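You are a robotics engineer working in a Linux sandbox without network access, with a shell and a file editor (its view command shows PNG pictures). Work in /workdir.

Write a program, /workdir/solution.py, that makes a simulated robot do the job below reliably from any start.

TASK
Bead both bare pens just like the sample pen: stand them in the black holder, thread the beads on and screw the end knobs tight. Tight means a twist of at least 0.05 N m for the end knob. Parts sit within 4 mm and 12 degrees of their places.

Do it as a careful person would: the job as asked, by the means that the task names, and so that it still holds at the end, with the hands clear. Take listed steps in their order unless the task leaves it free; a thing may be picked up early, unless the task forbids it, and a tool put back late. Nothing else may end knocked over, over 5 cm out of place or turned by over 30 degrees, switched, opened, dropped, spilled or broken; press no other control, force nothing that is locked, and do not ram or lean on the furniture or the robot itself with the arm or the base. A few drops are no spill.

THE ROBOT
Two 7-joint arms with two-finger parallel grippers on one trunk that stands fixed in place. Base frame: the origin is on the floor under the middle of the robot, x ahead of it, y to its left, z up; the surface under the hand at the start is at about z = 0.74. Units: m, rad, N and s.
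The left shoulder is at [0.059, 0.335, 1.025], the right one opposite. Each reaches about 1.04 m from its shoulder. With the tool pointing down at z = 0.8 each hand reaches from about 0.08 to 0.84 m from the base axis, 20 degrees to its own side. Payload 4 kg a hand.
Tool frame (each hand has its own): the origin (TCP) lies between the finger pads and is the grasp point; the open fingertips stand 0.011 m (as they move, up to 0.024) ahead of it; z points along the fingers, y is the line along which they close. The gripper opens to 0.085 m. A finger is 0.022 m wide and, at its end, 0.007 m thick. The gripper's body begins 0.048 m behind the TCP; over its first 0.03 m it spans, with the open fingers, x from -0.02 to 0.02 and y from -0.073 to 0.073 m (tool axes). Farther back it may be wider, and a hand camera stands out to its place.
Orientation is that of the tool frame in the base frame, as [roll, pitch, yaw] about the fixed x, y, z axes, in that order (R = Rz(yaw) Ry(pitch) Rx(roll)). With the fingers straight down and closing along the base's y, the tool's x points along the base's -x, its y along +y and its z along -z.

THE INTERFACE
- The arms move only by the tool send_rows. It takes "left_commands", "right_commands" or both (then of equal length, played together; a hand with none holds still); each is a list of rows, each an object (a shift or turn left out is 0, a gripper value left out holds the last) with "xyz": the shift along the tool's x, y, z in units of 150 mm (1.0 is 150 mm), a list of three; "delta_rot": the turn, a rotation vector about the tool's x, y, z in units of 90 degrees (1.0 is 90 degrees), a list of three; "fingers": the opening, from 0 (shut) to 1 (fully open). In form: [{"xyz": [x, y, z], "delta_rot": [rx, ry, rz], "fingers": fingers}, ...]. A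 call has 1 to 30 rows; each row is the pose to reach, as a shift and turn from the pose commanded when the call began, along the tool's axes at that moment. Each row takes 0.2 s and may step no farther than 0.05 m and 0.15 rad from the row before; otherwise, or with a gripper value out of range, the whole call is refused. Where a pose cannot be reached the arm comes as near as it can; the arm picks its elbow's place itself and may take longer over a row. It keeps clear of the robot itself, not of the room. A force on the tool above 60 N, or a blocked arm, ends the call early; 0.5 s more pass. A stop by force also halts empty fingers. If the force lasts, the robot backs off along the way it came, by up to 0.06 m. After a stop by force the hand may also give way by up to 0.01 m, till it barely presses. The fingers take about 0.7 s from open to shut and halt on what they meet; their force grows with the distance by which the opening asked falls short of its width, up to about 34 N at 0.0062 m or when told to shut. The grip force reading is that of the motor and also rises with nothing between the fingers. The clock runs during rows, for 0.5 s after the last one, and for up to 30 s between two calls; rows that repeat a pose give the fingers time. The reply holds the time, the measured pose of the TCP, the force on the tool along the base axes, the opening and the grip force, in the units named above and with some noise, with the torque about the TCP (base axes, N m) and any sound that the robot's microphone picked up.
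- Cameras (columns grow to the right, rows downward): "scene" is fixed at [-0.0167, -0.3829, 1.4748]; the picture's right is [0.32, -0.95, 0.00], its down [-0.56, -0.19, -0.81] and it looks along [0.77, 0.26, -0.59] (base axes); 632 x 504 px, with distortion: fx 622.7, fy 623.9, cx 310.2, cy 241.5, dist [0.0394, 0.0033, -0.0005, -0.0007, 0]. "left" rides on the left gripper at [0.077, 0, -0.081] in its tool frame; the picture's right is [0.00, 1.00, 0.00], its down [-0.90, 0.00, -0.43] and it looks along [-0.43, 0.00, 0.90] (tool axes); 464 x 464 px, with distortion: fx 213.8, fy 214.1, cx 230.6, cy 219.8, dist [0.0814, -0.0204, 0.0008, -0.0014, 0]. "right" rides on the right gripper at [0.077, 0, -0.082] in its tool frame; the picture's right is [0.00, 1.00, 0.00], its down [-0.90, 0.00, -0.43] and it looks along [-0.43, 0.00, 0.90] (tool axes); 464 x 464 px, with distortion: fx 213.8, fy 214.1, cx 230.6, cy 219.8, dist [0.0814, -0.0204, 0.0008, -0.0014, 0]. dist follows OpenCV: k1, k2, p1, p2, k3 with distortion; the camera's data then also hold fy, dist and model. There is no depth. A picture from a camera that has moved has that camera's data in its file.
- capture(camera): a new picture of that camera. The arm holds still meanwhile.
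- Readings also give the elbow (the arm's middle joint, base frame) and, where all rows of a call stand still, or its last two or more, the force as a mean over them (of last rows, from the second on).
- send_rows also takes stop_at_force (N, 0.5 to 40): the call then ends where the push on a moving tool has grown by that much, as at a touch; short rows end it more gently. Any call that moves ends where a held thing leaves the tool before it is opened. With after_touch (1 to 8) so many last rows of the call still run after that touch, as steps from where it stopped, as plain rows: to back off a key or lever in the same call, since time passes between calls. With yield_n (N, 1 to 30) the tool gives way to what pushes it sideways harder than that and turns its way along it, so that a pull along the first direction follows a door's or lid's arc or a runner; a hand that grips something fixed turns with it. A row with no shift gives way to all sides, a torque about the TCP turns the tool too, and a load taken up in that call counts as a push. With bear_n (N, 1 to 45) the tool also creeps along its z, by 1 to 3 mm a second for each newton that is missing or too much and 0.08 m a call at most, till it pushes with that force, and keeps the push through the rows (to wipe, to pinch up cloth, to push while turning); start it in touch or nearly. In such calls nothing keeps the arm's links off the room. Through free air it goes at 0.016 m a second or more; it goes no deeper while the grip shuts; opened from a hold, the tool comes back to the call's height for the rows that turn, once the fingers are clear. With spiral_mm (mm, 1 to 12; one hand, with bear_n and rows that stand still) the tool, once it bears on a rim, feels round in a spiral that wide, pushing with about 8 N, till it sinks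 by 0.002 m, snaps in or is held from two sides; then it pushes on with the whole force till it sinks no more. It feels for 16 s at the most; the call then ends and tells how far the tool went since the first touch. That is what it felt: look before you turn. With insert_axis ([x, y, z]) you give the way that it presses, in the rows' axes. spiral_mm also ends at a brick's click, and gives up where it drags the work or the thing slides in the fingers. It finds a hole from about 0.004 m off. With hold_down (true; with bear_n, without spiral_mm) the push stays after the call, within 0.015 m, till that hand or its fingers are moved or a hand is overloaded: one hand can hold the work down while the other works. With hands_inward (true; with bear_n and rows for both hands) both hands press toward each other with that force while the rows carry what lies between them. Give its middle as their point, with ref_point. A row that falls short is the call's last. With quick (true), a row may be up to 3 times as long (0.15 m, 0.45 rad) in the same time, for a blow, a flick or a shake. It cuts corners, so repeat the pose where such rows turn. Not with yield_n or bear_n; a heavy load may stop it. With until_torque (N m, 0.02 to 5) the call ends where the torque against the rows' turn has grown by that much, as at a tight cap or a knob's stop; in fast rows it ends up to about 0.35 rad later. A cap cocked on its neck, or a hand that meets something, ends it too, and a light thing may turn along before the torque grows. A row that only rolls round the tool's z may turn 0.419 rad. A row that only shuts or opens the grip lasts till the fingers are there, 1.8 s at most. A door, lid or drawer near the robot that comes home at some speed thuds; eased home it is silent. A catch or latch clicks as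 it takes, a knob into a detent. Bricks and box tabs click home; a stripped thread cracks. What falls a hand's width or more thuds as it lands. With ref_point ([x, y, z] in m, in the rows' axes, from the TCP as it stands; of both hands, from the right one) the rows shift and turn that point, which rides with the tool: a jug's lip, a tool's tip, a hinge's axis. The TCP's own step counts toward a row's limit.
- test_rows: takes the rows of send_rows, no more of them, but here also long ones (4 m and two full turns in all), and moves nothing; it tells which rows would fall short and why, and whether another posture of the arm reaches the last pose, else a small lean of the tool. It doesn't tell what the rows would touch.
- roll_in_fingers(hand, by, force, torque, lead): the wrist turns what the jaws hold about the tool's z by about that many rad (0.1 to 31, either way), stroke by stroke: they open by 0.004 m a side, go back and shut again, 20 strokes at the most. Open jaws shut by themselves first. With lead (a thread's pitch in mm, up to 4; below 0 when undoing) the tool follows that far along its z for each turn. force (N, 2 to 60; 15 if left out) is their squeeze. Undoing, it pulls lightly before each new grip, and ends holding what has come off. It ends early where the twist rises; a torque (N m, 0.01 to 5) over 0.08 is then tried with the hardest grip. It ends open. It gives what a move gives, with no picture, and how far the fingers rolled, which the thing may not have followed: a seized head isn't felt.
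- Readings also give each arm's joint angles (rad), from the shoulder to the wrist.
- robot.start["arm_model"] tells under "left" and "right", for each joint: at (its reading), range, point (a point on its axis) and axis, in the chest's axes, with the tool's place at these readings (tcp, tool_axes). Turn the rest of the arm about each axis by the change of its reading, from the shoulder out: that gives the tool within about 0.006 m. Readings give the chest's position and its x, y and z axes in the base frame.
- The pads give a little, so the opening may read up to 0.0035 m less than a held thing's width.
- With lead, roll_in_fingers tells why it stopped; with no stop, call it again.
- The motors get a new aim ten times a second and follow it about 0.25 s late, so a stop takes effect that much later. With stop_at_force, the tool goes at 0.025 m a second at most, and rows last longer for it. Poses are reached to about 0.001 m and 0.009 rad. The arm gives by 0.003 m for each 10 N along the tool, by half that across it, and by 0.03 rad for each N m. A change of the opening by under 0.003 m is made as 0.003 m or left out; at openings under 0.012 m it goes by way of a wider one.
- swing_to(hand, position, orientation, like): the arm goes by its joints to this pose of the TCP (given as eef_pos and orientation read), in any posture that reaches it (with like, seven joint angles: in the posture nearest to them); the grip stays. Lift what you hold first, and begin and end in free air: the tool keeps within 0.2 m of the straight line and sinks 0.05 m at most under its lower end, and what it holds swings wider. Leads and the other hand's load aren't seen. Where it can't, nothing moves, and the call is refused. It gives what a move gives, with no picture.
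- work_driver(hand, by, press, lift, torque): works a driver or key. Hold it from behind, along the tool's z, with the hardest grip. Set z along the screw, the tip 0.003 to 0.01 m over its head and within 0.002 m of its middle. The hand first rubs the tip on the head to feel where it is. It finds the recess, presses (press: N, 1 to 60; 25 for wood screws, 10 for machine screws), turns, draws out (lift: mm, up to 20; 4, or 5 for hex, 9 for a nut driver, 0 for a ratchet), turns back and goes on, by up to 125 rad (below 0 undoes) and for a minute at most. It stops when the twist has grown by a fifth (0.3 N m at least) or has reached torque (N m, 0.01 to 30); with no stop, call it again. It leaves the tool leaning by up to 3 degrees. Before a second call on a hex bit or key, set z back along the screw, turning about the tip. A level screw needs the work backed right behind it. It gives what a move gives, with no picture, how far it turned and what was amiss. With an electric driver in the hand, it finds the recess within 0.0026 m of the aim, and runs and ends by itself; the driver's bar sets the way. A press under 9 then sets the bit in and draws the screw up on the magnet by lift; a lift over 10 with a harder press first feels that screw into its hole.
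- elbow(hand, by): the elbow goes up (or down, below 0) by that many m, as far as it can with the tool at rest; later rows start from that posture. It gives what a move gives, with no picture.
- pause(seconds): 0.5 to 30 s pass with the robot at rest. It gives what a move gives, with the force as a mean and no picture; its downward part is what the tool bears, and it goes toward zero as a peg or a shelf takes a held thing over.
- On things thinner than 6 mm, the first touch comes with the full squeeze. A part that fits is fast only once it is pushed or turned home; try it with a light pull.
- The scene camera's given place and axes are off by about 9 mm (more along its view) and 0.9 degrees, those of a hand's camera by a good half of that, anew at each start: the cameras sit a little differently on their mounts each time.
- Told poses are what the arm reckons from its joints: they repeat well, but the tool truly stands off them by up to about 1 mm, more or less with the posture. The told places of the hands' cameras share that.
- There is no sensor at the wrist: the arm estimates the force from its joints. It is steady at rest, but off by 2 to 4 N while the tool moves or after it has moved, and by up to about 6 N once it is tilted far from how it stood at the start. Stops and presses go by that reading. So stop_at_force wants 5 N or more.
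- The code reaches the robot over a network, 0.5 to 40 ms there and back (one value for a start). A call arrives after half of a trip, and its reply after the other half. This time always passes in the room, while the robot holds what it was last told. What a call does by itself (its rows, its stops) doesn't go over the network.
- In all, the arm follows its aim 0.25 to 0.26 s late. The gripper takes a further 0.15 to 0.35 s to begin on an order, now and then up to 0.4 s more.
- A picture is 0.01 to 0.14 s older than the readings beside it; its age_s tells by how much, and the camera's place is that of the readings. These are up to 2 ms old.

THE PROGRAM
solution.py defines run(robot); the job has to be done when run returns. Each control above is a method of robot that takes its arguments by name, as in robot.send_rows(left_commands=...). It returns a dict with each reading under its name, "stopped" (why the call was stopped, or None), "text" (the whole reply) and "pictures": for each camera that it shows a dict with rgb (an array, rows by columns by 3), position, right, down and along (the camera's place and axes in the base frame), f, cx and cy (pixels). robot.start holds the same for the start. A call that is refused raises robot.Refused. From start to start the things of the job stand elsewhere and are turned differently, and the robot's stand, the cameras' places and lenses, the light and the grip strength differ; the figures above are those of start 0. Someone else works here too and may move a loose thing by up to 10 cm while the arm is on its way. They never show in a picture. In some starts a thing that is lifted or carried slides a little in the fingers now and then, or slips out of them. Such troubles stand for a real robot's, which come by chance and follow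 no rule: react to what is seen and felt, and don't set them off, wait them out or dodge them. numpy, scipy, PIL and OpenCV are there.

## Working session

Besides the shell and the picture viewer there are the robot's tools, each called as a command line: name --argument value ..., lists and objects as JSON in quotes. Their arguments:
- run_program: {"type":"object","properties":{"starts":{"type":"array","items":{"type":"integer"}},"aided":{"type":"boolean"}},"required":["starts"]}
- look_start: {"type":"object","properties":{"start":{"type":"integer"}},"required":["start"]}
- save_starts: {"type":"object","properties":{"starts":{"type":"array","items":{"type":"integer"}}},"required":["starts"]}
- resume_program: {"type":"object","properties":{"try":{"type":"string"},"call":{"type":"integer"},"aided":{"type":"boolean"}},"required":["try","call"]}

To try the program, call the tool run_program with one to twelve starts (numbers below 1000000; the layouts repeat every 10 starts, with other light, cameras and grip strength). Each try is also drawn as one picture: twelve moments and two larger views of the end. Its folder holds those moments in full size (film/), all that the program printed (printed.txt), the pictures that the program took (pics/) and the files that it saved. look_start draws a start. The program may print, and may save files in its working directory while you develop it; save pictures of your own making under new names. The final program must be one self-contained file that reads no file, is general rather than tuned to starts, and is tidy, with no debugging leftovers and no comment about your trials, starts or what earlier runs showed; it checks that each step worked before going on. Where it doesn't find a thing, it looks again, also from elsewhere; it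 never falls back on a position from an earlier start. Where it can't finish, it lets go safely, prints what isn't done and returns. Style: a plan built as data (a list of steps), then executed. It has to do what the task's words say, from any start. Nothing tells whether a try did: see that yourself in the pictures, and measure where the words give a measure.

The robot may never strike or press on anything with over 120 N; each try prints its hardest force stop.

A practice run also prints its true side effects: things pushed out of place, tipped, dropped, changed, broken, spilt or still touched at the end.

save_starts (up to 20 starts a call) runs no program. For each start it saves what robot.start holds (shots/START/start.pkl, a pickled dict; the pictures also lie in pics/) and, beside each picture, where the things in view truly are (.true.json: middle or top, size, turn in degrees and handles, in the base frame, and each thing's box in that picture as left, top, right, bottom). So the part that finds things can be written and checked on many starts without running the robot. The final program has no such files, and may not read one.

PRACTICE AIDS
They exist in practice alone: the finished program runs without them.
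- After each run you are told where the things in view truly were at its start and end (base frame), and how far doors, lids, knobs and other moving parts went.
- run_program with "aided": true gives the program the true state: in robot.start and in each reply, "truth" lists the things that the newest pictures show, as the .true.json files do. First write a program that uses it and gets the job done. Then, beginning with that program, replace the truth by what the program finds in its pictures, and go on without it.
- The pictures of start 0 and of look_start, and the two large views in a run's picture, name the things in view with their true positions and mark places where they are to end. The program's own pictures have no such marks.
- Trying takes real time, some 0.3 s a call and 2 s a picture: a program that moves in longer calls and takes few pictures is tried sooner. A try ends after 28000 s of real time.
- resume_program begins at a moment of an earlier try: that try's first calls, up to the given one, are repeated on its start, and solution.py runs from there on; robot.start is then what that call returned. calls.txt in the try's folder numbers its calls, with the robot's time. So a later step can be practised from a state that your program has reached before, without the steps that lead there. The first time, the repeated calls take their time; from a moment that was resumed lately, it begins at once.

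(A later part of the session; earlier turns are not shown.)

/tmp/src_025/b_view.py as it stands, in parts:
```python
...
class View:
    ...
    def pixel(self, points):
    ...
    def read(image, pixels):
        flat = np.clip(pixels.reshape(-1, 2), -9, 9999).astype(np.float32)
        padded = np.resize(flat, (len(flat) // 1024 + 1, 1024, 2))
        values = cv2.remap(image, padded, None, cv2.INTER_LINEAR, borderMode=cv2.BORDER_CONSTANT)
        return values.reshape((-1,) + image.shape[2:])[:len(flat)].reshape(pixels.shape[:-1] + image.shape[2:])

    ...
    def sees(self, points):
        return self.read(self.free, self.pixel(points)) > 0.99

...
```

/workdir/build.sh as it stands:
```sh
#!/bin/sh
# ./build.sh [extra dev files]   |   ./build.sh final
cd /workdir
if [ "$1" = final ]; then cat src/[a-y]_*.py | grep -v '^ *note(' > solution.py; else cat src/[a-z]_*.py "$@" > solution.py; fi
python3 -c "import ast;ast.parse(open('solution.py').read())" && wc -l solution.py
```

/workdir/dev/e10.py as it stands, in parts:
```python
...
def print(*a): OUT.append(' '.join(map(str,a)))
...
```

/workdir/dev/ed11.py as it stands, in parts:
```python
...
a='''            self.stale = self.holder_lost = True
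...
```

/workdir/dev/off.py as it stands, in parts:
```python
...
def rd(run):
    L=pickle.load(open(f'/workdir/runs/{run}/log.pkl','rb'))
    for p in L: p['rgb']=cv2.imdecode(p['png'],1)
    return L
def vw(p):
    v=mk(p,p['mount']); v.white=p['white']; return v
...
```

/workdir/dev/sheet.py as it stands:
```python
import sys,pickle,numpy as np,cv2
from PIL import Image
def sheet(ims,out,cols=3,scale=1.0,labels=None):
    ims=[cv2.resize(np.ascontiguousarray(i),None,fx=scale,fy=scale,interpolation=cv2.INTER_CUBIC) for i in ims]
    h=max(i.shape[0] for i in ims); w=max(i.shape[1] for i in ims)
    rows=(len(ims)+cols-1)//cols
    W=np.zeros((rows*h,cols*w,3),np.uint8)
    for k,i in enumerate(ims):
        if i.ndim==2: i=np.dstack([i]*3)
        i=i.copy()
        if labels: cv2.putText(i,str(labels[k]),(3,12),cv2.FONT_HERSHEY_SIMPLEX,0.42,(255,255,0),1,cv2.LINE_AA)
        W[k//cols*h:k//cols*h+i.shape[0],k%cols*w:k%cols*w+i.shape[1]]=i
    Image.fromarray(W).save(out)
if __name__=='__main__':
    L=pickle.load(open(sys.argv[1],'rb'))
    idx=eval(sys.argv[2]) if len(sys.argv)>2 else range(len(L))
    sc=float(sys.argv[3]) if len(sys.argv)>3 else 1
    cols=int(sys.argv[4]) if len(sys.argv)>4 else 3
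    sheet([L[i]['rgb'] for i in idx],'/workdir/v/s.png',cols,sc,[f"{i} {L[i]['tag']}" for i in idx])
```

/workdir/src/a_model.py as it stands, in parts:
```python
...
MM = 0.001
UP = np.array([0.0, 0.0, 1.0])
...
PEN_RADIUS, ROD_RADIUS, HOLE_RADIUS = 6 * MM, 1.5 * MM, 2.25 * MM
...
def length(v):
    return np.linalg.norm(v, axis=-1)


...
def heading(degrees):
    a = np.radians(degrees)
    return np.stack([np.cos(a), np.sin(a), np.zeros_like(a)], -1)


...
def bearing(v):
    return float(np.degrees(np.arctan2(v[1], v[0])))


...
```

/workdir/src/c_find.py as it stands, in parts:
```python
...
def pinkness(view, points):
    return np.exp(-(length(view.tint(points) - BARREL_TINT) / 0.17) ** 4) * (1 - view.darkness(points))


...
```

```bash
cd /workdir && sed -n 471,930p src/e_job.py
```

```text
    def stand_pen(self, n):
        grasp, held, axes = self.pick_pen(n)
        arm, azimuth = grasp.arm, azimuth_of(axes)

        def upright_over(place):
            return pose_with(held.tip, place, attitude(azimuth, np.degrees(np.arctan2(held.axis[0], -held.axis[2]))))

        self.go(arm, upright_over(self.sockets[n] + 0.03 * UP))
        self.check_hold(arm, 2 * PEN_RADIUS)
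        self.sight_socket(arm, n)
        self.go(arm, upright_over(self.sockets[n] + 0.025 * UP))
        for aside in [np.zeros(3)] + [3 * MM * heading(azimuth + a) for a in (180.0, 0.0, 90.0, 270.0)]:
            held = self.pen_in_hand(arm, held)
            over = upright_over(self.sockets[n] + aside + 0.01 * UP)
            arm.move(over, 0.01, held.tip, rest=1)
            self.pens[n].standing = True
            touched = arm.feel(raised(over, -0.01 - 0.034), force=12)
            depth = self.sockets[n][2] - placed(held.tip, arm.pose)[2]
            note("pen in", touched, depth, arm.reading("ft_force"))
            if depth > PEN_CONE + 3 * MM:
                arm.release(2 * PEN_RADIUS + 3 * MM)
                self.let_go(arm, grasp.opening, 0.12)
                self.stale = False
                return
            arm.move(raised(over, 0.01), 0.01)
            self.pens[n].standing = False
        raise Trouble("the pen does not go into its socket")

    def plan_approach(self, arm, n, ends):
        """The cost of coming down pen n to one of these distances from its tip, the first if it can be; the tool's axes and that end."""
        point = grip_point(WORK_TILT, 7 * MM)
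        options = [(rank + arm.strain(*(pose_with(point, self.on_pen(n, d), axes) for d in (end, PEN_LENGTH + 0.03))), (axes, end))
                   for rank, end in enumerate(ends) for axes in (attitude(azimuth, WORK_TILT) for azimuth in range(-120, 121, 10))]
        return cheapest(options, lambda o: self.crowding(pose_with(point, self.on_pen(n, o[1]), o[0]), 0.026, 0.02, [self.pens[n]]))

    def look_at_pen(self, n, point, count):
        """Slanting views of a point on pen n, by the hand that is nearest to it."""
        approaches = {arm: self.plan_approach(arm, n, [PEN_LENGTH]) for arm in self.arms}
        arm = min(self.arms, key=lambda arm: length(arm.pose[0] - point) + approaches[arm][0] / 50)
        if approaches[arm][1] is None:
            raise Trouble("the holder is out of reach")
        axes = arm.pose[1]
        if abs(degrees_between(axes[:, 2], -UP) - WORK_TILT) > 2 or length(arm.pose[0] - self.rod_tip(n)) > 0.1:
            axes = approaches[arm][1][0]
        self.go(arm, pose_with(grip_point(WORK_TILT, 7 * MM), self.rod_tip(n) + 0.04 * UP, axes))
        return self.look_past_load(arm, arm.look(), [point], count, [self.pens[n]])

    def pen_stands(self, n):
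        def rod_shows():
            return self.measure_rod(n, self.look_at_pen(n, self.on_pen(n, 0.135), 2)) > 0.2

        if self.pens[n].standing and not rod_shows():
            self.survey()
            self.examine_holder()
            self.pens[n].standing = rod_shows()
        return self.pens[n].standing

    # ------------------------------------------------------------ loose parts

    def find(self, kind):
        for wider in (None, False, True):
            if wider is not None:
                self.survey(wider)
            found = [part for part in self.parts if part.kind is kind]
            if found:
                return max(found, key=lambda part: part.score)
        self.false_alarms, self.stale = [], True
        raise Trouble(f"no {kind.name} is in view")

    def grasps(self, part, attitudes):
        """(cost, grasp) for a part, for both arms and these (azimuth, tilt) pairs; crowding is not counted."""
        room_below = part.centre[2] - part.floor - 1.2 * MM
        for arm, (azimuth, tilt) in itertools.product(self.arms, attitudes):
            axes, depth = attitude(azimuth, tilt), min(7 * MM, room_below)
            pose = pose_with(grip_point(tilt, depth), part.centre, axes)
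            strain = arm.strain(pose, raised(pose, HOVER)) + max(-arm.side * part.centre[1] - 0.1, 0) / 0.05
            for (less, slack, cost) in ((0, 8, 0), (0, 5, 0.5), (2, 8, 1.0), (2, 5, 1.5)) if strain < np.inf else ():
                grasp = Grasp(arm, axes, grip_point(tilt, depth - less * MM), part.width(axes) + slack * MM)
                yield strain + cost + self.wariness(part.centre, grasp), grasp

    def grasp_crowding(self, part, grasp):
        return self.crowding(grasp.at(part.centre), grasp.opening, 4 * MM, [part], part.floor)

    def plan_threading(self, arm, n, kind):
        """A part is brought down to its seat or, where the hand has no room for that, let go higher up the rod."""
        seat, highest = self.stack_length(n) + kind.height / 2 + 4 * MM, PEN_LENGTH - 4 * MM
        return self.plan_approach(arm, n, np.linspace(seat, highest, 3) if seat < highest else [seat])

    def lift(self, part, grasp):
        size = part.width(grasp.axes)
        self.close_in(grasp, part.centre, size)
        self.parts = [other for other in self.parts if other is not part]
        self.stale, self.misses = True, 0
        arm, picked = grasp.arm, grasp.arm.pose
        arm.load = (part.centre - arm.pose[0]) @ arm.pose[1] + part.kind.radius * directions(45)
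        arm.put_back = lambda: self.set_down(arm, picked, size)
        arm.move(raised(picked, 0.03), 0.015)
        self.check_hold(arm, 2 * part.kind.radius)

    def hover_over(self, part, grasp):
        """Brings the open fingers over a part and sees it from there."""
        self.approach(grasp, part.centre)
        view = grasp.arm.look()
        centre, fit = climb(lambda c: outline_fit(view, part.kind, c), part.centre, 4.5 * MM, 0.75 * MM)
        note("hover", part.kind.name, fit, (centre - part.centre) / MM)
        if not is_there(view, self.board, part.kind, centre):
            self.give_up(part)
        part.centre = centre
        return view

    def give_up(self, part):
        self.false_alarms.append((part.kind, part.centre))
        self.stale, self.misses = True, self.misses + 1
        raise Trouble(f"the {part.kind.name} is no longer where it was")

    def examine(self, part):
        """Looks at a part from above and all round to see which way its hole runs; without room for that it is moved."""
        try:
            views = self.look_round(part.centre, [(0, 88), (0, 48), (90, 48), (180, 55), (-90, 48)], 0.125, fewest=3)
        except OutOfReach:
            return self.rehandle(part)
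        centre, fit = peak_in_space(lambda c: roundness(views, c, max(part.kind.radius, KNOB.radius)), part.centre, 3 * MM, [part.centre[2]])
        note("examine", fit, (centre - part.centre) / MM)
        if fit < 0.125:
            self.give_up(part)
        part.centre = centre
        part.axis = part_axis(views, part)
        note("examined", part.kind.name, part.axis)

    def plan_rehandling(self, part, azimuths):
        """A grasp, the tilt at which to set the part down, how far it then drops, and its axis in the tool; or None."""
        tilts = np.arange(-45, 66, 5)
        ups = np.array([attitude(0, tilt)[2] for tilt in tilts])
        lowest = -np.min(hand_points(0.018)[0] @ ups.T, 0)
        options = []
        for cost, grasp in self.grasps(part, itertools.product(azimuths, range(-45, 66, 10))):
            held = (UP if part.axis is None else part.axis) @ grasp.axes
            off = np.degrees(np.arccos(np.clip(ups @ held if part.kind is KNOB else np.abs(ups @ held), -1, 1)))
            drops = np.maximum(lowest + ups @ grasp.point - part.kind.height / 2 + MM, 0)
            costs = cost + np.minimum(off / 5, 6 + off / 15) + drops / 0.005
            if part.kind not in SPACERS or abs(held[1]) < 0.5:
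                options += [(costs[i], (grasp, tilts[i], drops[i], held)) for i in np.argsort(costs)[:3]]
        crowding = lru_cache(None)(lambda grasp: self.grasp_crowding(part, grasp))

        def further_cost(option):
            cost = crowding(option[0])
            return cost if cost == np.inf else cost + self.spare_place(part, *option)[0]

        return cheapest(options, further_cost)[1]

    def rehandle(self, part):
        """Sets a part down on a spare place, upright or as near to that as one move allows."""
        lying = part.axis is not None and abs(part.axis[2]) < 0.9
        along_hole = [bearing(part.axis) + a + b for a in (0, 180) for b in (0, -12, 12)] if lying else []
        option = self.plan_rehandling(part, along_hole) or self.plan_rehandling(part, range(0, 360, 12))
        if option is None:
            self.stale = True
            raise Trouble(f"the {part.kind.name} cannot be grasped where it lies")
        grasp = option[0]
        note("rehandle", grasp.arm.name, azimuth_of(grasp.axes), np.degrees(np.arcsin(grasp.axes[2, 0])), option[1:])
        self.hover_over(part, grasp)
        self.lift(part, grasp)
        self.set_aside(part, *option)

    def spare_place(self, part, grasp, tilt, drop, held):
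        options, things = [], self.things([part])
        for spot in SPARE_PLACES:
            place = self.board.to_base([*spot, PLATE_Z + part.kind.height / 2])
            if clearance(at_height(place, PLATE_Z)[None], things) < 0.022 or grasp.arm.side * place[1] < -0.12:
                continue
            toward_arm = bearing(SHOULDER * [1, grasp.arm.side, 1] - place)
            for azimuth in range(-180, 180, 30):
                axes = attitude(azimuth, tilt)
                top = axes @ held
                facing = length(top[:2]) * abs(wrapped(bearing(top) - toward_arm)) / 60
                options.append((facing + abs(wrapped(azimuth - toward_arm - 180)) / 200, (place, grasp.at(place + drop * UP, axes))))
        return cheapest(options, lambda o: grasp.arm.strain(o[1], raised(o[1], HOVER))
                        + self.crowding(o[1], grasp.opening, 8 * MM, [part], PLATE_Z))

    def set_down(self, arm, pose, size):
        self.go(arm, raised(pose, 0.022))
        self.check_hold(arm, size)
        arm.feel(pose, 4 * MM)
        arm.release(size + 4 * MM)
        self.let_go(arm, size + 8 * MM)

    def set_aside(self, part, grasp, tilt, drop, held):
        _, option = self.spare_place(part, grasp, tilt, drop, held)
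        if option is None:
            raise Trouble(f"there is no free place for the {part.kind.name}")
        self.set_down(grasp.arm, option[1], part.width(grasp.axes))
        self.parts.append(Part(part.kind, option[0], part.score + 1))
        self.stale = False

    def fetch(self, kind, n):
        """Takes an upright part of this kind into a hand; gives its grasp, the axes for threading it and where to let go."""
        for _ in range(10):
            part = self.find(kind)
            if kind is KNOB and part.axis is None:
                self.examine(part)
                continue
            if part.axis is not None and not is_upright(kind, part.axis):
                self.rehandle(part)
                continue
            threading = {arm: self.plan_threading(arm, n, kind) for arm in self.arms}
            if min(cost for cost, _ in threading.values()) == np.inf:
                raise Trouble("the holder is out of reach")
            options = [(cost + threading[grasp.arm][0], grasp)
                       for cost, grasp in self.grasps(part, [(azimuth, WORK_TILT) for azimuth in range(-180, 180, 8)])]
            cost, grasp = cheapest(options, lambda g: self.grasp_crowding(part, g))
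            if grasp is None:
                self.rehandle(part)
                continue
            note("grasp", kind.name, grasp.arm.name, round(azimuth_of(grasp.axes)), round(cost, 2), grasp.opening)
            view = self.hover_over(part, grasp)
            if kind is not KNOB and part.axis is None:
                axis, fit = hole_axis([view], kind, [part.centre], lowest=40)
                note("hole", axis, fit)
                if fit < 0.15 or not is_upright(kind, axis):
                    self.examine(part)
                    continue
            self.lift(part, grasp)
            return (grasp, *threading[grasp.arm][1])
        raise Trouble(f"the {kind.name} does not stay upright")

    # ------------------------------------------------------------ threading

    def measure_rod(self, n, views):
        free = PEN_LENGTH - self.stack_length(n)
        upright = self.sockets[n] + (PEN_LENGTH - SOCKET_DEPTH) * UP
        tip, fit = climb(lambda tips: rod_fit(views, tips, self.sockets[n], free), upright, 7 * MM, 0.5 * MM)
        note("rod", n, free, round(fit, 2), (tip - upright) / MM)
        self.pens[n].lean = tip - upright
        return fit

    def bring_over_rod(self, n, kind, grasp, axes, offset):
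        """Measures the held part and the rod with one camera and brings the one just over the other.

        The offset is ahead and to the left, in mm. Gives the part's middle in tool axes and the
        pose in which part and rod meet.
        """
        arm = grasp.arm
        self.go(arm, grasp.at(self.rod_tip(n) + 0.035 * UP, axes))
        self.check_hold(arm, 2 * kind.radius)
        views = self.look_past_load(arm, arm.look(), [self.rod_tip(n), self.rod_tip(n) - 0.02 * UP], 3, [self.pens[n]])
        if self.measure_rod(n, views) < 0.25:
            self.lose_holder()
        mouth = self.rod_tip(n) + kind.height / 2 * UP
        self.go(arm, grasp.at(mouth + 0.022 * UP, axes))
        self.check_hold(arm, 2 * kind.radius)
        views.append(arm.look())
        shifts = (np.median([finger_midline(view) for view in views]) * axes[:, 1]
                  + np.arange(-50, 51)[:, None] * 0.1 * MM * heading(azimuth_of(axes)))
        fits = np.mean([upright_fit(view, kind, placed(grasp.point, view.pose) + shifts) for view in views], 0)
        note("held", round(float(fits.max()), 2), turn("z", -azimuth_of(axes)) @ shifts[np.argmax(fits)] / MM)
        held = grasp.point + shifts[np.argmax(fits)] @ axes
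        entry = pose_with(held, mouth + turn("z", azimuth_of(axes)) @ np.r_[offset, 0] * MM, axes)
        arm.move(raised(entry, 5 * MM), 0.01)
        arm.settle(raised(entry, 5 * MM), held)
        self.check_hold(arm, 2 * kind.radius)
        return held, entry

    def thread(self, n, place):
        kind, pen = self.order[place], self.pens[n]
        grasp, axes, end = self.fetch(kind, n)
        arm = grasp.arm
        for offset in ((0, 0), (0, 0), (1.3, 0), (-1.3, 0)):
            held, entry = self.bring_over_rod(n, kind, grasp, axes, offset)
            seat = pose_with(held, self.on_pen(n, end), axes)
            pen.stack.append(kind)
            touched = arm.feel(raised(entry, -8 * MM), 2.5 * MM, 6)
            note("entry", touched, (placed(held, arm.pose) - self.rod_tip(n)) / MM, arm.reading("ft_force"))
            if not touched:
                arm.put_back = None
                if seat[0][2] < arm.pose[0][2] - 2 * MM:
                    arm.feel(seat)
                note("seat", (placed(held, arm.pose) - self.stack_top(n)) / MM, arm.reading("ft_force"))
                self.let_go(arm, 2 * kind.radius + 8 * MM, entry[0][2] + 0.03 - arm.pose[0][2])
                self.stale = False
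                return
            arm.move(raised(entry, 0.02), 0.01)
            pen.stack.pop()
        raise Trouble(f"the {kind.name} does not go onto the rod")

    def carries(self, n, count):
        """Whether pen n is seen to carry this many parts."""
        stack = self.pens[n].stack
        if len(stack) == count:
            kind = stack[-1]
            centre = self.rod_tip(n) + LOOSE_KNOB * UP if kind is KNOB else self.stack_top(n) - kind.height / 2 * UP
            if not any(sits_on_pen(self.look_at_pen(n, centre, views), kind, centre) for views in (2, 3)):
                stack.pop()
                self.stale = True
                if self.measure_rod(n, self.look_at_pen(n, self.rod_tip(n), 3)) < 0.2:
                    stack.append(kind)
                    self.lose_holder()
        return len(stack) >= count

    # ------------------------------------------------------------ the end knobs

    def put_on_knob(self, n):
        """The knob's foot is first felt on the rod's end; where it then sinks lower, the rod is in its hole."""
        grasp, axes, _ = self.fetch(KNOB, n)
        arm, heights = grasp.arm, []
        for offset in ((0, 4.2), (0, 0), (0, 0), (1.3, 0), (-1.3, 0)):
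            held, entry = self.bring_over_rod(n, KNOB, grasp, axes, offset)
            arm.feel(raised(entry, -7 * MM), MM, 6)
            heights.append((placed(held, arm.pose) - self.rod_tip(n))[2])
            note("knob", offset, (placed(held, arm.pose) - self.rod_tip(n)) / MM, arm.reading("ft_force"))
            if 1.6 * MM < max(heights) - heights[-1] and heights[-1] > 2.5 * MM:
                self.pens[n].stack.append(KNOB)
                self.pens[n].turned = 0
                self.let_go(arm, 2 * KNOB.radius + 8 * MM)
                self.stale = False
                return
            arm.move(raised(entry, 0.01), 0.01)
        raise Trouble("the end knob does not go onto the rod")

    def plan_screwing(self, n):
        """A grasp that holds pen n by its barrel, and the azimuths between which the other hand turns its knob."""
        barrel, knob, pen = self.on_pen(n, BARREL_HOLD), self.rod_tip(n) + 3 * MM * UP, self.pens[n]
        azimuths, options = np.arange(-120, 121, 5), []
        for holder in self.arms:
            turner = self.other(holder)
            poses = [pose_with(grip_point(WORK_TILT, 6.5 * MM), knob, attitude(azimuth, WORK_TILT)) for azimuth in azimuths]
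            costs = np.array([turner.strain(pose, raised(pose, HOVER)) for pose in poses])
            costs += [cost if cost == np.inf else self.crowding(pose, 0.026, 0.015, [pen]) for cost, pose in zip(costs, poses)]
            for azimuth in azimuths[::2]:
                grasp = Grasp(holder, attitude(azimuth, 72), np.array([0, 0, 0.014]), 0.032)
                apart = np.where(holder.side * (azimuths - azimuth) >= HANDS_APART, costs, np.inf)
                cost, stroke = min((apart[i:i + steps + 1].max() + 36 / steps, (azimuths[i + steps], azimuths[i]))
                                   for steps in range(6, 19) for i in range(len(azimuths) - steps))
                options.append((cost + holder.strain(grasp.at(barrel)), (grasp, stroke)))

        def further_cost(option):
            grasp = option[0]
            back = barrel - BARREL_APPROACH * heading(azimuth_of(grasp.axes))
            return grasp.arm.strain(grasp.at(back)) / 4 + max(self.crowding(grasp.at(p), grasp.opening, 8 * MM, [pen, ("socket", n)]) for p in (barrel, back))

        _, option = cheapest(options, further_cost)
        if option is None:
            raise Trouble("there is no room for both hands at the pen")
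        return option

    def screw_tight(self, n):
        """One hand holds the barrel while the other turns the knob, till the whole pen is forced round."""
        if KNOB not in self.pens[n].stack:
            self.put_on_knob(n)
        hold, stroke = self.plan_screwing(n)
        holder, turner = hold.arm, self.other(hold.arm)
        note("screw", holder.name, azimuth_of(hold.axes), stroke)
        barrel, ahead = self.on_pen(n, BARREL_HOLD), heading(azimuth_of(hold.axes))
        back = hold.at(barrel - BARREL_APPROACH * ahead)
        self.park(holder)
        self.go(holder, back, hold.opening)
        view, points = holder.look(), np.linspace(-0.015, 0.012, 10)[:, None] * UP
        shifts = np.arange(-6, 6.1, 0.25)[:, None] * MM * hold.axes[:, 1]
        fits = shaft_edges(view, barrel + shifts[:, None] + points, UP, PEN_RADIUS).mean(1)
        note("barrel", fits.max(), shifts[np.argmax(fits)] / MM)
        if fits.max() < 0.15:
            self.lose_holder()
        try:
            if holder.feel(hold.at(barrel + shifts[np.argmax(fits)])):
                raise Trouble("a finger met something on its way to the barrel")
            holder.grip(0)
            self.check_hold(holder, 2 * PEN_RADIUS)
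            self.turn_knob(n, turner, stroke)
        finally:
            if length(turner.pose[0] - self.rod_tip(n)) < 0.05:
                self.let_go(turner, 0.026, 0.06)
            self.park(turner)
            holder.release(hold.opening)
            holder.move(back, 0.015)
            self.park(holder)

    def turn_knob(self, n, arm, stroke):
        point, knob = grip_point(WORK_TILT, 6.5 * MM), self.rod_tip(n) + 3 * MM * UP
        pen, holder, (first, last) = self.pens[n], self.other(arm), stroke
        hand = [post(p, 0.01, p[2] + 0.01) for p in placed(hand_points(0.012)[1][::5], holder.pose)]
        middle = attitude((first + last) / 2, WORK_TILT)
        arm.travel(pose_with(point, knob + 0.025 * UP, middle), self.floors() + self.things() + hand, 0.025)
        view = arm.look()
        centre, fit = climb(lambda c: upright_fit(view, KNOB, c), self.rod_tip(n) + LOOSE_KNOB * UP, 4.5 * MM, 0.75 * MM)
        note("knob on pen", fit, (centre - knob) / MM)
        knob = at_height(centre, knob[2])
        arm.feel(pose_with(point, knob, middle))

        def arc(start, end, step):
            return [pose_with(point, knob, attitude(a, WORK_TILT)) for a in np.linspace(start, end, int(abs(end - start) / step) + 2)[1:]]

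        rhinestones = [self.on_pen(n, PEN_COLLAR + sum(k.height for k in self.order[:i]) + kind.height / 2)
                       for i, kind in enumerate(self.order) if kind in (PURPLE, TEAL)]
        before, at, forced = None, (first + last) / 2, 0
        for count in range(int(MOST_TURNS * 360 / (first - last))):
            start = first - 7 * (count % 2)
            way_back = arc(at, start, 7)
            arm.send([arm.pose] + way_back + way_back[-1:] * 2, [0.025] * (len(way_back) + 2) + [0.0])
            if arm.width < 2 * KNOB.radius - 3.5 * MM:
                pen.stack.pop()
                self.stale = True
                raise Trouble("the knob is not between the fingers")
            arm.send(arc(start, last, 7))
            at, view = last, holder.look()
            pen.turned += (start - last) / 360
            likeness = np.mean([pattern_likeness(before or view, view, bead) for bead in rhinestones])
            note("stroke", float(pen.turned), float(likeness), arm.width, holder.width)
            before, forced = view, forced + 1 if likeness < 0.72 and pen.turned > FEWEST_TURNS else 0
            if forced == 2:
                pen.tight = True
                return
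        raise Trouble("the knob does not tighten")

    def is_tight(self, n):
        return self.pens[n].tight

    def inspect(self):
        """A last look at both pens, after which the hands go clear."""
        for n in range(len(self.pens)):
            collar = self.on_pen(n, PEN_COLLAR)
            aside = wrapped(bearing(self.sockets[1 - n] - collar) - bearing(SHOULDER * [1, self.nearer_arm(collar).side, 1] - collar))
            sides = sorted(range(-75, 76, 25), key=lambda a: abs(a) / 90 - abs(np.sin(np.radians(a - aside))))[:2]
            views = self.look_round(collar + 0.04 * UP, [(a, 35) for a in sides], 0.16)
            if read_order(views, collar) != self.order:
                raise Trouble(f"pen {n + 1} does not look like the sample")
        for arm in self.arms:
            self.park(arm)

    # ------------------------------------------------------------ after a trouble

    def clear_hands(self):
        """Puts back whatever is held and takes both hands away."""
        for arm in self.arms:
            if arm.put_back is None or arm.width < 5 * MM:
                arm.release(max(arm.width, 0.026))
            if arm.pose[0][2] < 0.95:
                arm.move(raised(arm.pose, 0.03), 0.01)
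            if arm.put_back is not None:
                arm.put_back()
        for arm in self.arms if self.board is not None else ():
            self.park(arm)

    def abandon(self):
        """Clears the hands; what cannot be put back is lowered till it touches and let go there."""
        try:
            self.clear_hands()
        except Trouble:
            for arm in self.arms:
                if arm.put_back is not None:
                    arm.feel((at_height(arm.pose[0], TABLE_Z), arm.pose[1]))
                    self.let_go(arm, 0.03, 0.1)

    def recover(self):
        self.clear_hands()
        if self.stale:
            self.survey(wider=self.misses > 1)
        if self.holder_rough and self.order:
            self.examine_holder()
```

```bash
cd /workdir && ./build.sh && wc -l dev/fake.py && (timeout 560 python3 dev/fake.py 0 5 > /tmp/f0.txt 2>&1 & timeout 560 python3 dev/fake.py 5 10 > /tmp/f1.txt 2>&1; wait); tail -n 30 /tmp/f0.txt | cut -c1-250; tail -n 30 /tmp/f1.txt | cut -c1-250
```

```text
2224 solution.py
125 dev/fake.py
0 OK t=715 pics=190 re=0 elb=0 ey=0.47 ez=1.01 cpu=51 flip[l [21, 22, 32, 112, 122, -32, -114] screw_tight/park]
1 OK t=764 pics=193 re=1 elb=3 ey=0.48 ez=1.07 cpu=49
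2 OK t=803 pics=198 re=1 elb=2 ey=0.48 ez=0.98 cpu=76 flip[l [39, 21, 51, 114, 126, -37, -122] screw_tight/park]
3 OK t=817 pics=200 re=2 elb=3 ey=0.48 ez=0.99 cpu=81 flip[l [2, 29, 21, 101, 122, -25, -111] screw_tight/park]
4 OK t=734 pics=196 re=1 elb=0 ey=0.48 ez=1.13 cpu=41
5 OK t=865 pics=211 re=3 elb=3 ey=0.48 ez=1.03 cpu=85
6 OK t=753 pics=188 re=0 elb=0 ey=0.46 ez=0.99 cpu=42
7 OK t=926 pics=211 re=3 elb=6 ey=0.49 ez=0.98 cpu=104 T[the left elbow would meet the wall @thread/fetch/rehandle/hover_over/approach/go/travel/send/rows_clear_of_wall]
8 OK t=751 pics=195 re=1 elb=0 ey=0.48 ez=1.07 cpu=45
9 OK t=792 pics=192 re=0 elb=4 ey=0.49 ez=1.10 cpu=49 flip[l [24, 26, 54, 110, 120, -46, -107] screw_tight/park] flip[l [23, 26, 47, 111, 117, -40, -107] inspect/park]
```

```bash
cd /workdir && cat dev/fake.py
```

```text
"""kinematics-only robot: python3 dev/fake.py seed0 seed1 [v]"""
import os; os.environ['OMP_NUM_THREADS']=os.environ['OPENBLAS_NUM_THREADS']='1'
exec(open('/workdir/dev/off.py').read())
import traceback
cv2.setNumThreads(0)
LAY=pickle.load(open('/workdir/dev/layouts.pkl','rb')); VERB=len(sys.argv)>3
def note(*a):
    if a[0]=='TROUBLE': W.ev.append(f"T[{a[1]} @{'/'.join(l.split(' in ')[-1] for l in a[2].split(chr(10)) if l.startswith('  File'))[15:]}]")
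    elif VERB: print(round(W.t),*a)
def swivel(q,side):
    e,(p,R),_=linkage(q,side); sh=SHOULDER*[1,side,1]; al=unit(p-HAND*R[:,2]-sh); ab=unit(UP-al*al[2]); out=side*np.cross(ab,al)
    return np.degrees(np.arctan2((e-sh)@out,(e-sh)@ab))
def ik(q,pose,side):
    p,R=linkage(q,side)[1]
    for share in (.34,.5,1,1,1):
        _,(p,R),J=linkage(q,side); e=np.r_[pose[0]-p,rotvec(pose[1]@R.T)]*share
        for _ in range(2):
            d=np.degrees(J.T@np.linalg.solve(J@J.T+1e-4*np.eye(6),e)); over=np.abs(q+d)>JOINT_LIMITS
            if not over.any(): break
            J=J*~over
        q=np.clip(q+d*min(1,25/max(np.abs(d).max(),1e-9)),-JOINT_LIMITS,JOINT_LIMITS)
    return q
class W: pass
def where():
    f=sys._getframe(1); n=[]
    while f:
        if f.f_code.co_filename.endswith('e_job.py') and f.f_code.co_name[0]!='<': n.append(f.f_code.co_name)
        f=f.f_back
    return '/'.join(n[::-1][-4:])
class Fake:
    Refused=KeyError
    def __init__(s,lay): s.q={h:q.copy() for h,q in lay['q'].items()}; s.w={'left':.085,'right':.085}; s.lay=lay; s.bad={'left':False,'right':False}; s.start=s.rep()
    def rep(s):
        r={'stopped':None,'text':'','clock':W.t}
        for h,side in (('left',1),('right',-1)):
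            p,R=linkage(s.q[h],side)[1]; r.update({h+'_eef_pos':p,h+'_orientation':Rotation.from_matrix(R).as_euler('xyz'),h+'_width':s.w[h],h+'_joint angles':np.radians(s.q[h]),h+'_ft_force':np.zeros(3)})
        return r
    def watch(s,h,side):
        q=s.q[h]; e=linkage(q,side)[0]; b=abs(q[4])>115 or abs(swivel(q,side))>95
        if b and not s.bad[h]: W.ev.append(f'flip[{h[0]} {np.round(q).astype(int).tolist()} {where()}]')
        s.bad[h]=b; W.ey=max(W.ey,e[1]-W.board.origin[1]); W.ez=min(W.ez,e[2])
    def send_rows(s,left_commands=None,right_commands=None,**k):
        h,side,rows=('left',1,left_commands) if left_commands else ('right',-1,right_commands)
        p,R=linkage(s.q[h],side)[1]; last=(p,R); short=0; assert len(rows)<=30
        for w in rows:
            pose=(p+R@np.array(w['xyz'])*.15,R@rotation(np.array(w['delta_rot'])*np.pi/2))
            if length(pose[0]-last[0])>.05 or length(rotvec(last[1].T@pose[1]))>.15: raise KeyError('step too long')
            last=pose; s.q[h]=ik(s.q[h],pose,side); s.watch(h,side); short=max(short,length(linkage(s.q[h],side)[1][0]-pose[0]))
            if 'fingers' in w: s.w[h]=w['fingers']*.085 or W.size
        if short>.004: W.ev.append(f'short[{h[0]} {short*1e3:.0f} {where()}]')
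        W.t+=.2*len(rows)+.5; return s.rep()
    def elbow(s,hand,by):
        side=1 if hand=='left' else -1; q=s.q[hand]; pose=linkage(q,side)[1]
        for _ in range(40):
            n=np.linalg.svd(linkage(q,side)[2])[2][-1]*4
            c=max((ik(q+d*n,pose,side) for d in (1,-1)),key=lambda c: np.sign(by)*linkage(c,side)[0][2])
            if np.sign(by)*(linkage(c,side)[0][2]-linkage(q,side)[0][2])<.0007 or np.any(np.abs(c)>JOINT_LIMITS-2): break
            q=c
        s.q[hand]=q; s.watch(hand,side); W.t+=1.2; W.elbows+=1; return s.rep()
    def capture(s,camera):
        p,R=linkage(s.q[camera],1 if camera=='left' else -1)[1]; r=s.rep(); W.pics+=1
        r['pictures']={camera:dict(s.lay['pic'],rgb=BLANK,position=p+R@CAMERA,right=R[:,1],down=R@[-.9,0,-.43],along=R@[-.43,0,.9])}; return r
BLANK=np.zeros((464,464,3),np.uint8); View.edge_tensor=lambda s: None
def find_board(v): return W.board,1
def calibrate(v,b): return b,np.zeros((2,6))
def white_balance(*a): return 0
def find_sockets(v,b): return W.sockets.copy() if W.job.sockets is None else W.job.sockets.copy()
def find_lying_pens(v,b): return [PenPose(p.tip,p.axis) for p in W.pens[sum(p.standing for p in W.job.pens):]]
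def sort_parts(*a): return [Part(k,c.copy(),W.rng.random()) for k,c,ax in W.parts]
def near(c): return min(W.parts,key=lambda x: length(x[1]-c))
def read_order(*a): return [PURPLE,SILVER,PEARL,GOLD,TEAL]
def refit_lying_pen(v,p,**k): return p,2
def refit_held_pen(v,p): return p,2
def climb(f,s,*a,**k): return np.array(s),1.
def is_there(*a): return True
def sits_on_pen(*a): return True
def hole_axis(v,k,c,**o): return near(c[0])[2],1
def part_axis(v,p): return near(p.centre)[2]
def finger_midline(v): return 0
def upright_fit(v,k,c): return -np.abs(np.arange(len(c))-len(c)//2)*1.
def shaft_edges(v,p,a,r): return 1-np.abs(np.arange(len(p))-len(p)//2)[:,None]*np.ones(p.shape[:2])*.01
def pattern_likeness(*a): return .3
FEWEST_TURNS=1
_ci,_lift,_aside,_feel,_pk=Job.close_in,Job.lift,Job.set_aside,Arm.feel,Job.put_on_knob
def ci(s,g,p,size): W.size=size-.0005; _ci(s,g,p,size)
def lift(s,part,g): x=near(part.centre); W.parts=[y for y in W.parts if y is not x]; W.held=x; _lift(s,part,g)
def aside(s,part,g,*a):
    _aside(s,part,g,*a); ax=g.arm.pose[1]@(W.held[2]@g.axes); ax=ax if part.kind is KNOB else ax*np.sign(ax[2]); W.moves+=1
    W.parts.append((part.kind,s.parts[-1].centre,UP if ax[2]>.92 else unit(ax*[1,1,0])))
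def feel(s,goal,step=5*MM,force=7):
    if step==MM: W.probe+=1; goal=raised(goal,.0065 if W.probe%2 else .004)
    return _feel(s,goal,step,force)
Job.close_in,Job.lift,Job.set_aside,Arm.feel=ci,lift,aside,feel
_scr=Job.screw_tight
def scr(s,n): W.size=.0135; _scr(s,n)
Job.screw_tight=scr
_ji=Job.__init__
def ji(s,r): _ji(s,r); W.job=s
Job.__init__=ji
NAMES={'purple rhinestone bead':PURPLE,'teal rhinestone bead':TEAL,'pearl bead':PEARL,'gold spacer':GOLD,'silver spacer':SILVER,'end knob':KNOB}
def world(seed):
    lay=LAY[seed%10]; rng=W.rng=np.random.default_rng(seed); W.board=Frame(*lay['board']); W.parts=[]; W.pens=[]
    W.t=W.ey=W.pics=W.elbows=W.probe=W.moves=0; W.ez=9; W.ev=[]
    for t in lay['truth']:
        c=np.array(t['centre'])
        if t['name']=='pen holder': W.sockets=np.array([at_height(c+s*.04*heading(t['yaw']),.792) for s in (-1,1)])
        elif t['name']=='bare pen': a=heading(W.board.yaw+90); W.pens.append(PenPose(c+.075*a,-a))
        elif (t['name'] in NAMES or t['name'].endswith('bead')) and c[2]<.78:
            W.parts.append((NAMES.get(t['name'],OTHER),c,heading(rng.uniform(0,360)) if 20<t['tilt']<160 else UP))
    if seed>=10:
        j=Job(Fake(lay)); j.board=W.board; j.sockets=W.sockets; j.lying_pens=W.pens
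        for i in rng.choice([i for i,p in enumerate(W.parts) if p[0] is not OTHER],4,replace=False):
            k,c,_=W.parts[i]; j.parts=[Part(a,b,1) for n,(a,b,_) in enumerate(W.parts) if n!=i]
            for _ in range(50):
                d=c+rng.uniform(0,.1)*heading(rng.uniform(0,360)); z=ground(W.board,d); d=at_height(d,z+k.height/2)
                if d[0]>.48 and clearance(at_height(d,z)[None],j.things()+[f for f in j.floors() if f[-1]>z+MM])>k.radius:
                    W.parts[i]=(k,d,heading(rng.uniform(0,360)) if k not in SPACERS and rng.random()<.6 else UP); break
    return lay
import io,contextlib
if __name__=='__main__':
  for seed in range(int(sys.argv[1]),int(sys.argv[2])):
    t0=time.time(); lay=world(seed); TRIES=5; o=io.StringIO()
    with contextlib.redirect_stdout(sys.stdout if VERB else o): run(Fake(lay))
    last=o.getvalue().strip().split('\n')[-1]
    print(seed,'OK' if last.startswith('Both') else 'FAIL '+last[10:40],f't={W.t:.0f} pics={W.pics} re={W.moves} elb={W.elbows} ey={W.ey:.2f} ez={W.ez:.2f} cpu={time.time()-t0:.0f}',*list(dict.fromkeys(W.ev))[:5],flush=True)
```

```bash
cd /workdir && (timeout 570 python3 dev/fake.py 10 16 > /tmp/f0.txt 2>&1 & timeout 570 python3 dev/fake.py 20 26 > /tmp/f1.txt 2>&1; wait); cut -c1-300 /tmp/f0.txt; cut -c1-300 /tmp/f1.txt
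```

```text
10 OK t=835 pics=210 re=3 elb=0 ey=0.47 ez=0.99 cpu=53 flip[l [-1, 45, -8, 98, -115, 36, 142] screw_tight/go] flip[l [0, 57, -9, 86, -116, 43, 150] screw_tight/go]
11 OK t=829 pics=206 re=3 elb=4 ey=0.50 ez=1.04 cpu=51
12 OK t=992 pics=224 re=5 elb=1 ey=0.48 ez=0.98 cpu=79 flip[l [2, 47, -11, 105, -117, 18, -29] rehandle/hover_over/approach/go] flip[l [39, 21, 51, 114, 126, -36, -123] screw_tight/park]
13 OK t=886 pics=206 re=3 elb=3 ey=0.48 ez=1.11 cpu=69 flip[l [1, 29, 21, 101, 120, -24, -109] screw_tight/park]
14 OK t=752 pics=195 re=1 elb=3 ey=0.48 ez=0.96 cpu=43
15 OK t=979 pics=217 re=4 elb=2 ey=0.48 ez=0.95 cpu=64
20 OK t=928 pics=217 re=4 elb=1 ey=0.48 ez=1.10 cpu=76 flip[l [2, 32, 15, 96, 117, -22, -112] screw_tight/park]
21 OK t=778 pics=193 re=1 elb=4 ey=0.49 ez=1.01 cpu=34 flip[l [7, 73, 12, 0, -36, 99, -76] rehandle/set_aside/set_down/go]
22 OK t=881 pics=210 re=3 elb=0 ey=0.46 ez=0.98 cpu=58 flip[l [10, 44, 20, 130, -117, 45, 159] put_on_knob/fetch/lift/close_in] flip[l [40, 21, 52, 114, 125, -37, -122] screw_tight/park]
23 OK t=826 pics=201 re=2 elb=1 ey=0.48 ez=1.08 cpu=71 flip[l [24, 44, 24, 117, -119, 33, 120] rehandle/set_aside/set_down/go] flip[l [34, 43, 18, 107, -116, 20, 120] fetch/hover_over/approach/go] flip[l [-27, 12, -17, 103, 119, -10, -112] screw_tight/park]
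24 OK t=750 pics=196 re=1 elb=0 ey=0.48 ez=1.11 cpu=36
25 OK t=958 pics=225 re=5 elb=2 ey=0.48 ez=1.01 cpu=72
```

```bash
cd /workdir && cat src/[a-y]_*.py | grep -v '^ *note(' > /tmp/final.py && python3 - <<'E'
import ast,re,collections
src=open('/tmp/final.py').read(); t=ast.parse(src)
words=collections.Counter(re.findall(r'[A-Za-z_]\w*',src))
for n in ast.walk(t):
    if isinstance(n,(ast.FunctionDef,ast.ClassDef)) and words[n.name]<2: print('unused def',n.name)
    if isinstance(n,ast.Name) and isinstance(n.ctx,ast.Store) and words[n.id]<2: print('unused name',n.id,n.lineno)
for f in ast.walk(t):
    if isinstance(f,ast.FunctionDef):
        st={n.id for n in ast.walk(f) if isinstance(n,ast.Name) and isinstance(n.ctx,ast.Store)}|{a.arg for a in f.args.args}
        ld={n.id for n in ast.walk(f) if isinstance(n,ast.Name) and isinstance(n.ctx,ast.Load)}
        u=st-ld-{'_','self'}
        if u: print(f.name,'unused',u)
L=src.split('\n'); print(len(L), collections.Counter(min(len(l)//10*10,150) for l in L if len(l)>120))
for i,l in enumerate(L):
    if len(l)>130: print(i+1,len(l),l.strip()[:110])
E
python3 -m pyflakes /tmp/final.py 2>&1 | head
```

```text
stand_pen unused {'touched'}
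hover_over unused {'fit'}
turn_knob unused {'fit'}
2152 Counter({120: 31, 130: 12, 140: 2, 150: 1})
791 132 return min(sum(off_colour(view, kind, collars + middle * (UP + lean * aside)) for kind, middle in zip(order, m
953 139 if near and clearance(centre[None], taken) > 0 and (score > 0.2 or flatness(near, at_height(centre, ground(boa
1359 135 options = [(abs(lean) / 20 + rise / 0.03, pose_with(CAMERA, camera + rise * UP, attitude(azimuth * arm.side, t
1407 134 return sum(cost for cost, _, _ in chosen) + 2 / (np.linalg.eigvalsh(normals.T @ normals)[0] + 0.01) + 30 / (le
1584 143 lambda axes: self.crowding(pose_with(point, self.sockets[n] + (distance - 0.034) * UP, axes), 0.028, 0.012, [(
1679 137 """The cost of coming down pen n to one of these distances from its tip, the first if it can be; the tool's ax
1681 131 options = [(rank + arm.strain(*(pose_with(point, self.on_pen(n, d), axes) for d in (end, PEN_LENGTH + 0.03))),
1682 131 for rank, end in enumerate(ends) for axes in (attitude(azimuth, WORK_TILT) for azimuth in range(-120, 121, 10)
1683 132 return cheapest(options, lambda o: self.crowding(pose_with(point, self.on_pen(n, o[1]), o[0]), 0.026, 0.02, [s
1770 141 centre, fit = peak_in_space(lambda c: roundness(views, c, max(part.kind.radius, KNOB.radius)), part.centre, 3 
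1821 133 options.append((facing + abs(wrapped(azimuth - toward_arm - 180)) / 200, (place, grasp.at(place + drop * UP, a
1976 158 return grasp.arm.strain(grasp.at(back)) / 4 + max(self.crowding(grasp.at(p), grasp.opening, 8 * MM, [pen, ("so
2024 138 return [pose_with(point, knob, attitude(a, WORK_TILT)) for a in np.linspace(start, end, int(abs(end - start) /
2054 134 aside = wrapped(bearing(self.sockets[1 - n] - collar) - bearing(SHOULDER * [1, self.nearer_arm(collar).side, 1
python3.13: No module named pyflakes
```

```bash
cd /workdir && cat dev/off.py && ls dev | tail -50 | tr '\n' ' ' && ls runs/026_start12
```

```text
import sys,pickle,glob,time,json
sys.path.insert(0,'/workdir/dev')
from sheet import sheet
for f in sorted(glob.glob('/workdir/src/[a-y]_*.py')): exec(compile(open(f).read(),f,'exec'))
np.set_printoptions(precision=3,suppress=True,linewidth=170)
def mk(p,mount=np.zeros(6)):
    s=p['state']; h=p['cam']
    v=View(p,(np.array(s[h+'_eef_pos']),Rotation.from_euler('xyz',s[h+'_orientation']).as_matrix()),s[h+'_width'],mount,np.zeros(2)); v.pic=p; return v
LOGS=['/workdir/runs/015_start0/log.pkl']+[f'/workdir/runs/016_start{i}/log.pkl' for i in (1,2,3,4,7,8)]
def load(f,tags=('sv',)):
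    C=pickle.load(open('/workdir/dev/cals.pkl','rb')); L=pickle.load(open(f,'rb')); o,yaw,m=C[f]; b=Frame(o,yaw); V=[]
    for k,h in enumerate(('left','right')):
        W=[mk(p,m[k]) for p in L if p['cam']==h and p['tag'].startswith('sv')]; w=white_balance(W,b)
        W=[mk(p,m[k]) for p in L if p['cam']==h and p['tag'].startswith(tags)]
        for v in W: v.white=w
        V+=W
    seen={}
    for p in L:
        for x in p['state'].get('truth',[]): seen[(x['name'],)+tuple(np.round(x['centre'],2))]=x
    return b,V,list(seen.values())
def crop(v,c,half=0.016,n=130):
    d=unit(c-v.position); u=unit(np.cross(d,[1,0,0.0])); w=np.cross(d,u); t=np.linspace(-half,half,n)
    uv=v.pixel(c+t[None,:,None]*u+t[:,None,None]*w).astype(np.float32)
    return cv2.remap(v.rgb.astype(np.uint8),uv[...,0],uv[...,1],cv2.INTER_CUBIC)
def rd(run):
    L=pickle.load(open(f'/workdir/runs/{run}/log.pkl','rb'))
    for p in L: p['rgb']=cv2.imdecode(p['png'],1)
    return L
def vw(p):
    v=mk(p,p['mount']); v.white=p['white']; return v
def survey_of(run):
    """calibrated survey views, board, truth for a new-format log"""
    L=rd(run); S=[p for p in L if 'get_bearings' in p['tag']]
    V=[[mk(p) for p in S if p['cam']==h] for h in ('left','right')]
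    b,fit=find_board([V[0][0],V[1][0]]); b,m=calibrate(V,b)
    for g in V:
        w=white_balance(g,b)
        for v in g: v.white=w
    seen={}
    for p in S:
        for x in p['state'].get('truth',[]): seen[(x['name'],)+tuple(np.round(x['centre'],2))]=x
    return b,V[0][1:]+V[1][1:],list(seen.values())
def note(*a): print('   note',*a)
KINDS={k.name:k for k in BEADS+SPACERS+[KNOB,OTHER]}
def job_at(p):
    """a Job in the state of a log entry, on a robot that cannot move"""
    class R: start=p['state']; Refused=KeyError
    j=Job(R); j.board=Frame(*p['board']); j.sockets=p['sockets']; j.parts=[Part(KINDS[n],c,1) for n,c in p['parts']]
    j.order=[PURPLE,SILVER,PEARL,GOLD,TEAL]
    for pen,s,l in zip(j.pens,p['stacks'],p['leans']): pen.stack=[KINDS[k] for k in s]; pen.lean=l; pen.standing=bool(np.any(l))
    for a in j.arms: a.wall=j.board.origin[1]+WALL_ROOM
    return j
def surveys(run):
    """(board, views, truth list) for each survey in a log, with the run's own calibration"""
    L=rd(run); later={h:next(p for p in L if p['cam']==h and 'get_bearings' not in p['tag']) for h in ('left','right')}
    b=Frame(*later['left']['board']); groups=[]; last=-9
    for i,p in enumerate(L):
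        if '/tour' in p['tag']:
            if i!=last+1: groups.append([])
            groups[-1].append(p); last=i
    for g in groups:
        V=[]; seen={}
        for p in g:
            v=mk(p,later[p['cam']]['mount']); v.white=later[p['cam']]['white']; V.append(v)
            for x in p['state'].get('truth',[]): seen[(x['name'],)+tuple(np.round(x['centre'],2))]=x
        yield b,V,list(seen.values())
off.py sheet.py sub.py t1.py t10.py t11.py t12.py t13.py t14.py t15.py t16.py t17.py t18.py t19.py t2.py t20.py t21.py t22.py t23.py t24.py t25.py t26.py t27.py t28.py t29.py t3.py t30.py t31.py t32.py t33.py t34.py t35.py t36.py t37.py t38.py t39.py t4.py t40.py t41.py t42.py t43.py t44.py t45.py t5.py t6.py t7.py t8.py t9.py x1.py x2.py calls.pkl
calls.txt
film
film.png
log.pkl
notes.txt
pics
printed.txt
solution.py
```

```bash
cd /workdir && cat > dev/t46.py <<'E'
exec(open('/workdir/dev/off.py').read())
def barrel_shows(views, socket):
    shares=[]
    for view in views:
        side=heading(bearing(view.position-socket)+np.array([-25.,0,25]))
        points=(socket+PEN_RADIUS*side[:,None]+np.linspace(5,27,8)[:,None]*MM*UP).reshape(-1,3)
        s=view.sees(points)
        if s.mean()>0.5: shares.append(pinkness(view,points[s]).mean())
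    return shares
pos,neg=[],[]
rng=np.random.default_rng(0)
for run in [f'026_start{i}' for i in range(10,20)]:
    L=rd(run); groups=[]; last=-9
    for i,p in enumerate(L):
        if p['tag'].endswith('look_past_load') and ('bring_over_rod' in p['tag'] or 'look_at_pen' in p['tag']):
            if i!=last+1: groups.append([])
            groups[-1].append(p); last=i
    P=[]
    for g in groups:
        V=[vw(p) for p in g]; S=g[0]['sockets']
        # which pen: the one nearest the optical centre
        n=int(np.argmin([np.mean([length(v.pixel(s+0.1*UP)-v.middle) for v in V]) for s in S]))
        if not np.any(g[-1]['leans'][n]) and 'pen_stands' not in g[0]['tag']: continue
        a=barrel_shows(V,S[n]); P.append(max(a) if a else -1); pos.append(P[-1])
        if P[-1]<0.3: print(run,g[0]['tag'],L.index(g[0]) if 0 else '',np.round(a,2))
        a=barrel_shows(V,S[n]+rng.uniform(.02,.06)*heading(rng.uniform(0,360)))
        if a: neg.append(max(a))
    print(run,len(P),np.round(np.percentile(P,[0,10,50]),2))
print(np.percentile(neg,[50,90,95,99,100]))
E
python3 dev/t46.py 2>&1 | tail -40 | cut -c1-200
```

```text
026_start13 call/carries/look_at_pen/look_past_load  [0.07 0.09]
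026_start13 call/thread/bring_over_rod/look_past_load  [0.04 0.02 0.09]
026_start13 call/carries/look_at_pen/look_past_load  [0.04]
026_start13 call/thread/bring_over_rod/look_past_load  [0.03 0.  ]
026_start13 call/carries/look_at_pen/look_past_load  [0.02]
026_start13 call/thread/bring_over_rod/look_past_load  [0.2  0.26 0.08]
026_start13 call/thread/bring_over_rod/look_past_load  [0.14 0.16 0.02]
026_start13 call/thread/bring_over_rod/look_past_load  [0.15 0.02 0.24]
026_start13 call/carries/look_at_pen/look_past_load  [0.19 0.05]
026_start13 call/thread/bring_over_rod/look_past_load  [0.27 0.15 0.  ]
026_start13 call/put_on_knob/bring_over_rod/look_past_load  [0.08 0.03]
026_start13 call/put_on_knob/bring_over_rod/look_past_load  [0.05 0.06]
026_start13 call/carries/look_at_pen/look_past_load  [0.06]
026_start13 28 [0.02 0.04 0.25]
026_start14 call/thread/bring_over_rod/look_past_load  [0.28 0.23 0.14]
026_start14 call/carries/look_at_pen/look_past_load  [0.27 0.07]
026_start14 call/carries/look_at_pen/look_past_load  [0.29 0.06]
026_start14 28 [0.27 0.31 0.47]
026_start15 28 [0.34 0.38 0.47]
026_start16 call/thread/bring_over_rod/look_past_load  [0.23 0.21 0.03]
026_start16 call/carries/look_at_pen/look_past_load  [0.25 0.18]
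026_start16 call/put_on_knob/bring_over_rod/look_past_load  [0.26 0.16 0.14]
026_start16 call/put_on_knob/bring_over_rod/look_past_load  [0.26 0.19 0.09]
026_start16 call/carries/look_at_pen/look_past_load  [0.24 0.08]
026_start16 28 [0.23 0.25 0.56]
026_start17 call/carries/look_at_pen/look_past_load  [0.22]
026_start17 29 [0.22 0.51 0.78]
026_start18 call/thread/bring_over_rod/look_past_load  [0.19 0.12 0.11]
026_start18 call/thread/bring_over_rod/look_past_load  [0.08 0.14 0.07]
026_start18 call/carries/look_at_pen/look_past_load  [0.3  0.07]
026_start18 call/thread/bring_over_rod/look_past_load  [0.15 0.09 0.05]
026_start18 call/put_on_knob/bring_over_rod/look_past_load  [0.19 0.15 0.1 ]
026_start18 call/put_on_knob/bring_over_rod/look_past_load  [0.2  0.26 0.13]
026_start18 call/carries/look_at_pen/look_past_load  [0.3 0.1]
026_start18 30 [0.14 0.19 0.71]
026_start19 call/thread/bring_over_rod/look_past_load  [0.22 0.27 0.27]
026_start19 call/thread/bring_over_rod/look_past_load  [0.19 0.25 0.29]
026_start19 call/carries/look_at_pen/look_past_load  [0.28 0.22]
026_start19 28 [0.27 0.3  0.41]
[0.    0.002 0.008 0.034 0.055]
```

```bash
cd /workdir && sed -i 's/shares.append(pinkness(view,points\[s\]).mean())/shares.append(np.median(view.tint(points[s]).sum(1)))/; s/P\[-1\]<0.3/P[-1]<0.2/' dev/t46.py && python3 dev/t46.py 2>&1 | tail -30 | cut -c1-200
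```

```text
026_start10 28 [0.44 0.47 0.51]
026_start11 16 [0.45 0.47 0.5 ]
026_start12 28 [0.43 0.44 0.48]
026_start13 28 [0.37 0.41 0.43]
026_start14 28 [0.44 0.45 0.48]
026_start15 28 [0.42 0.45 0.47]
026_start16 28 [0.42 0.45 0.46]
026_start17 29 [0.43 0.45 0.47]
026_start18 30 [0.4  0.43 0.49]
026_start19 28 [0.41 0.44 0.45]
[-0.002  0.012  0.022  1.124  1.286]
```

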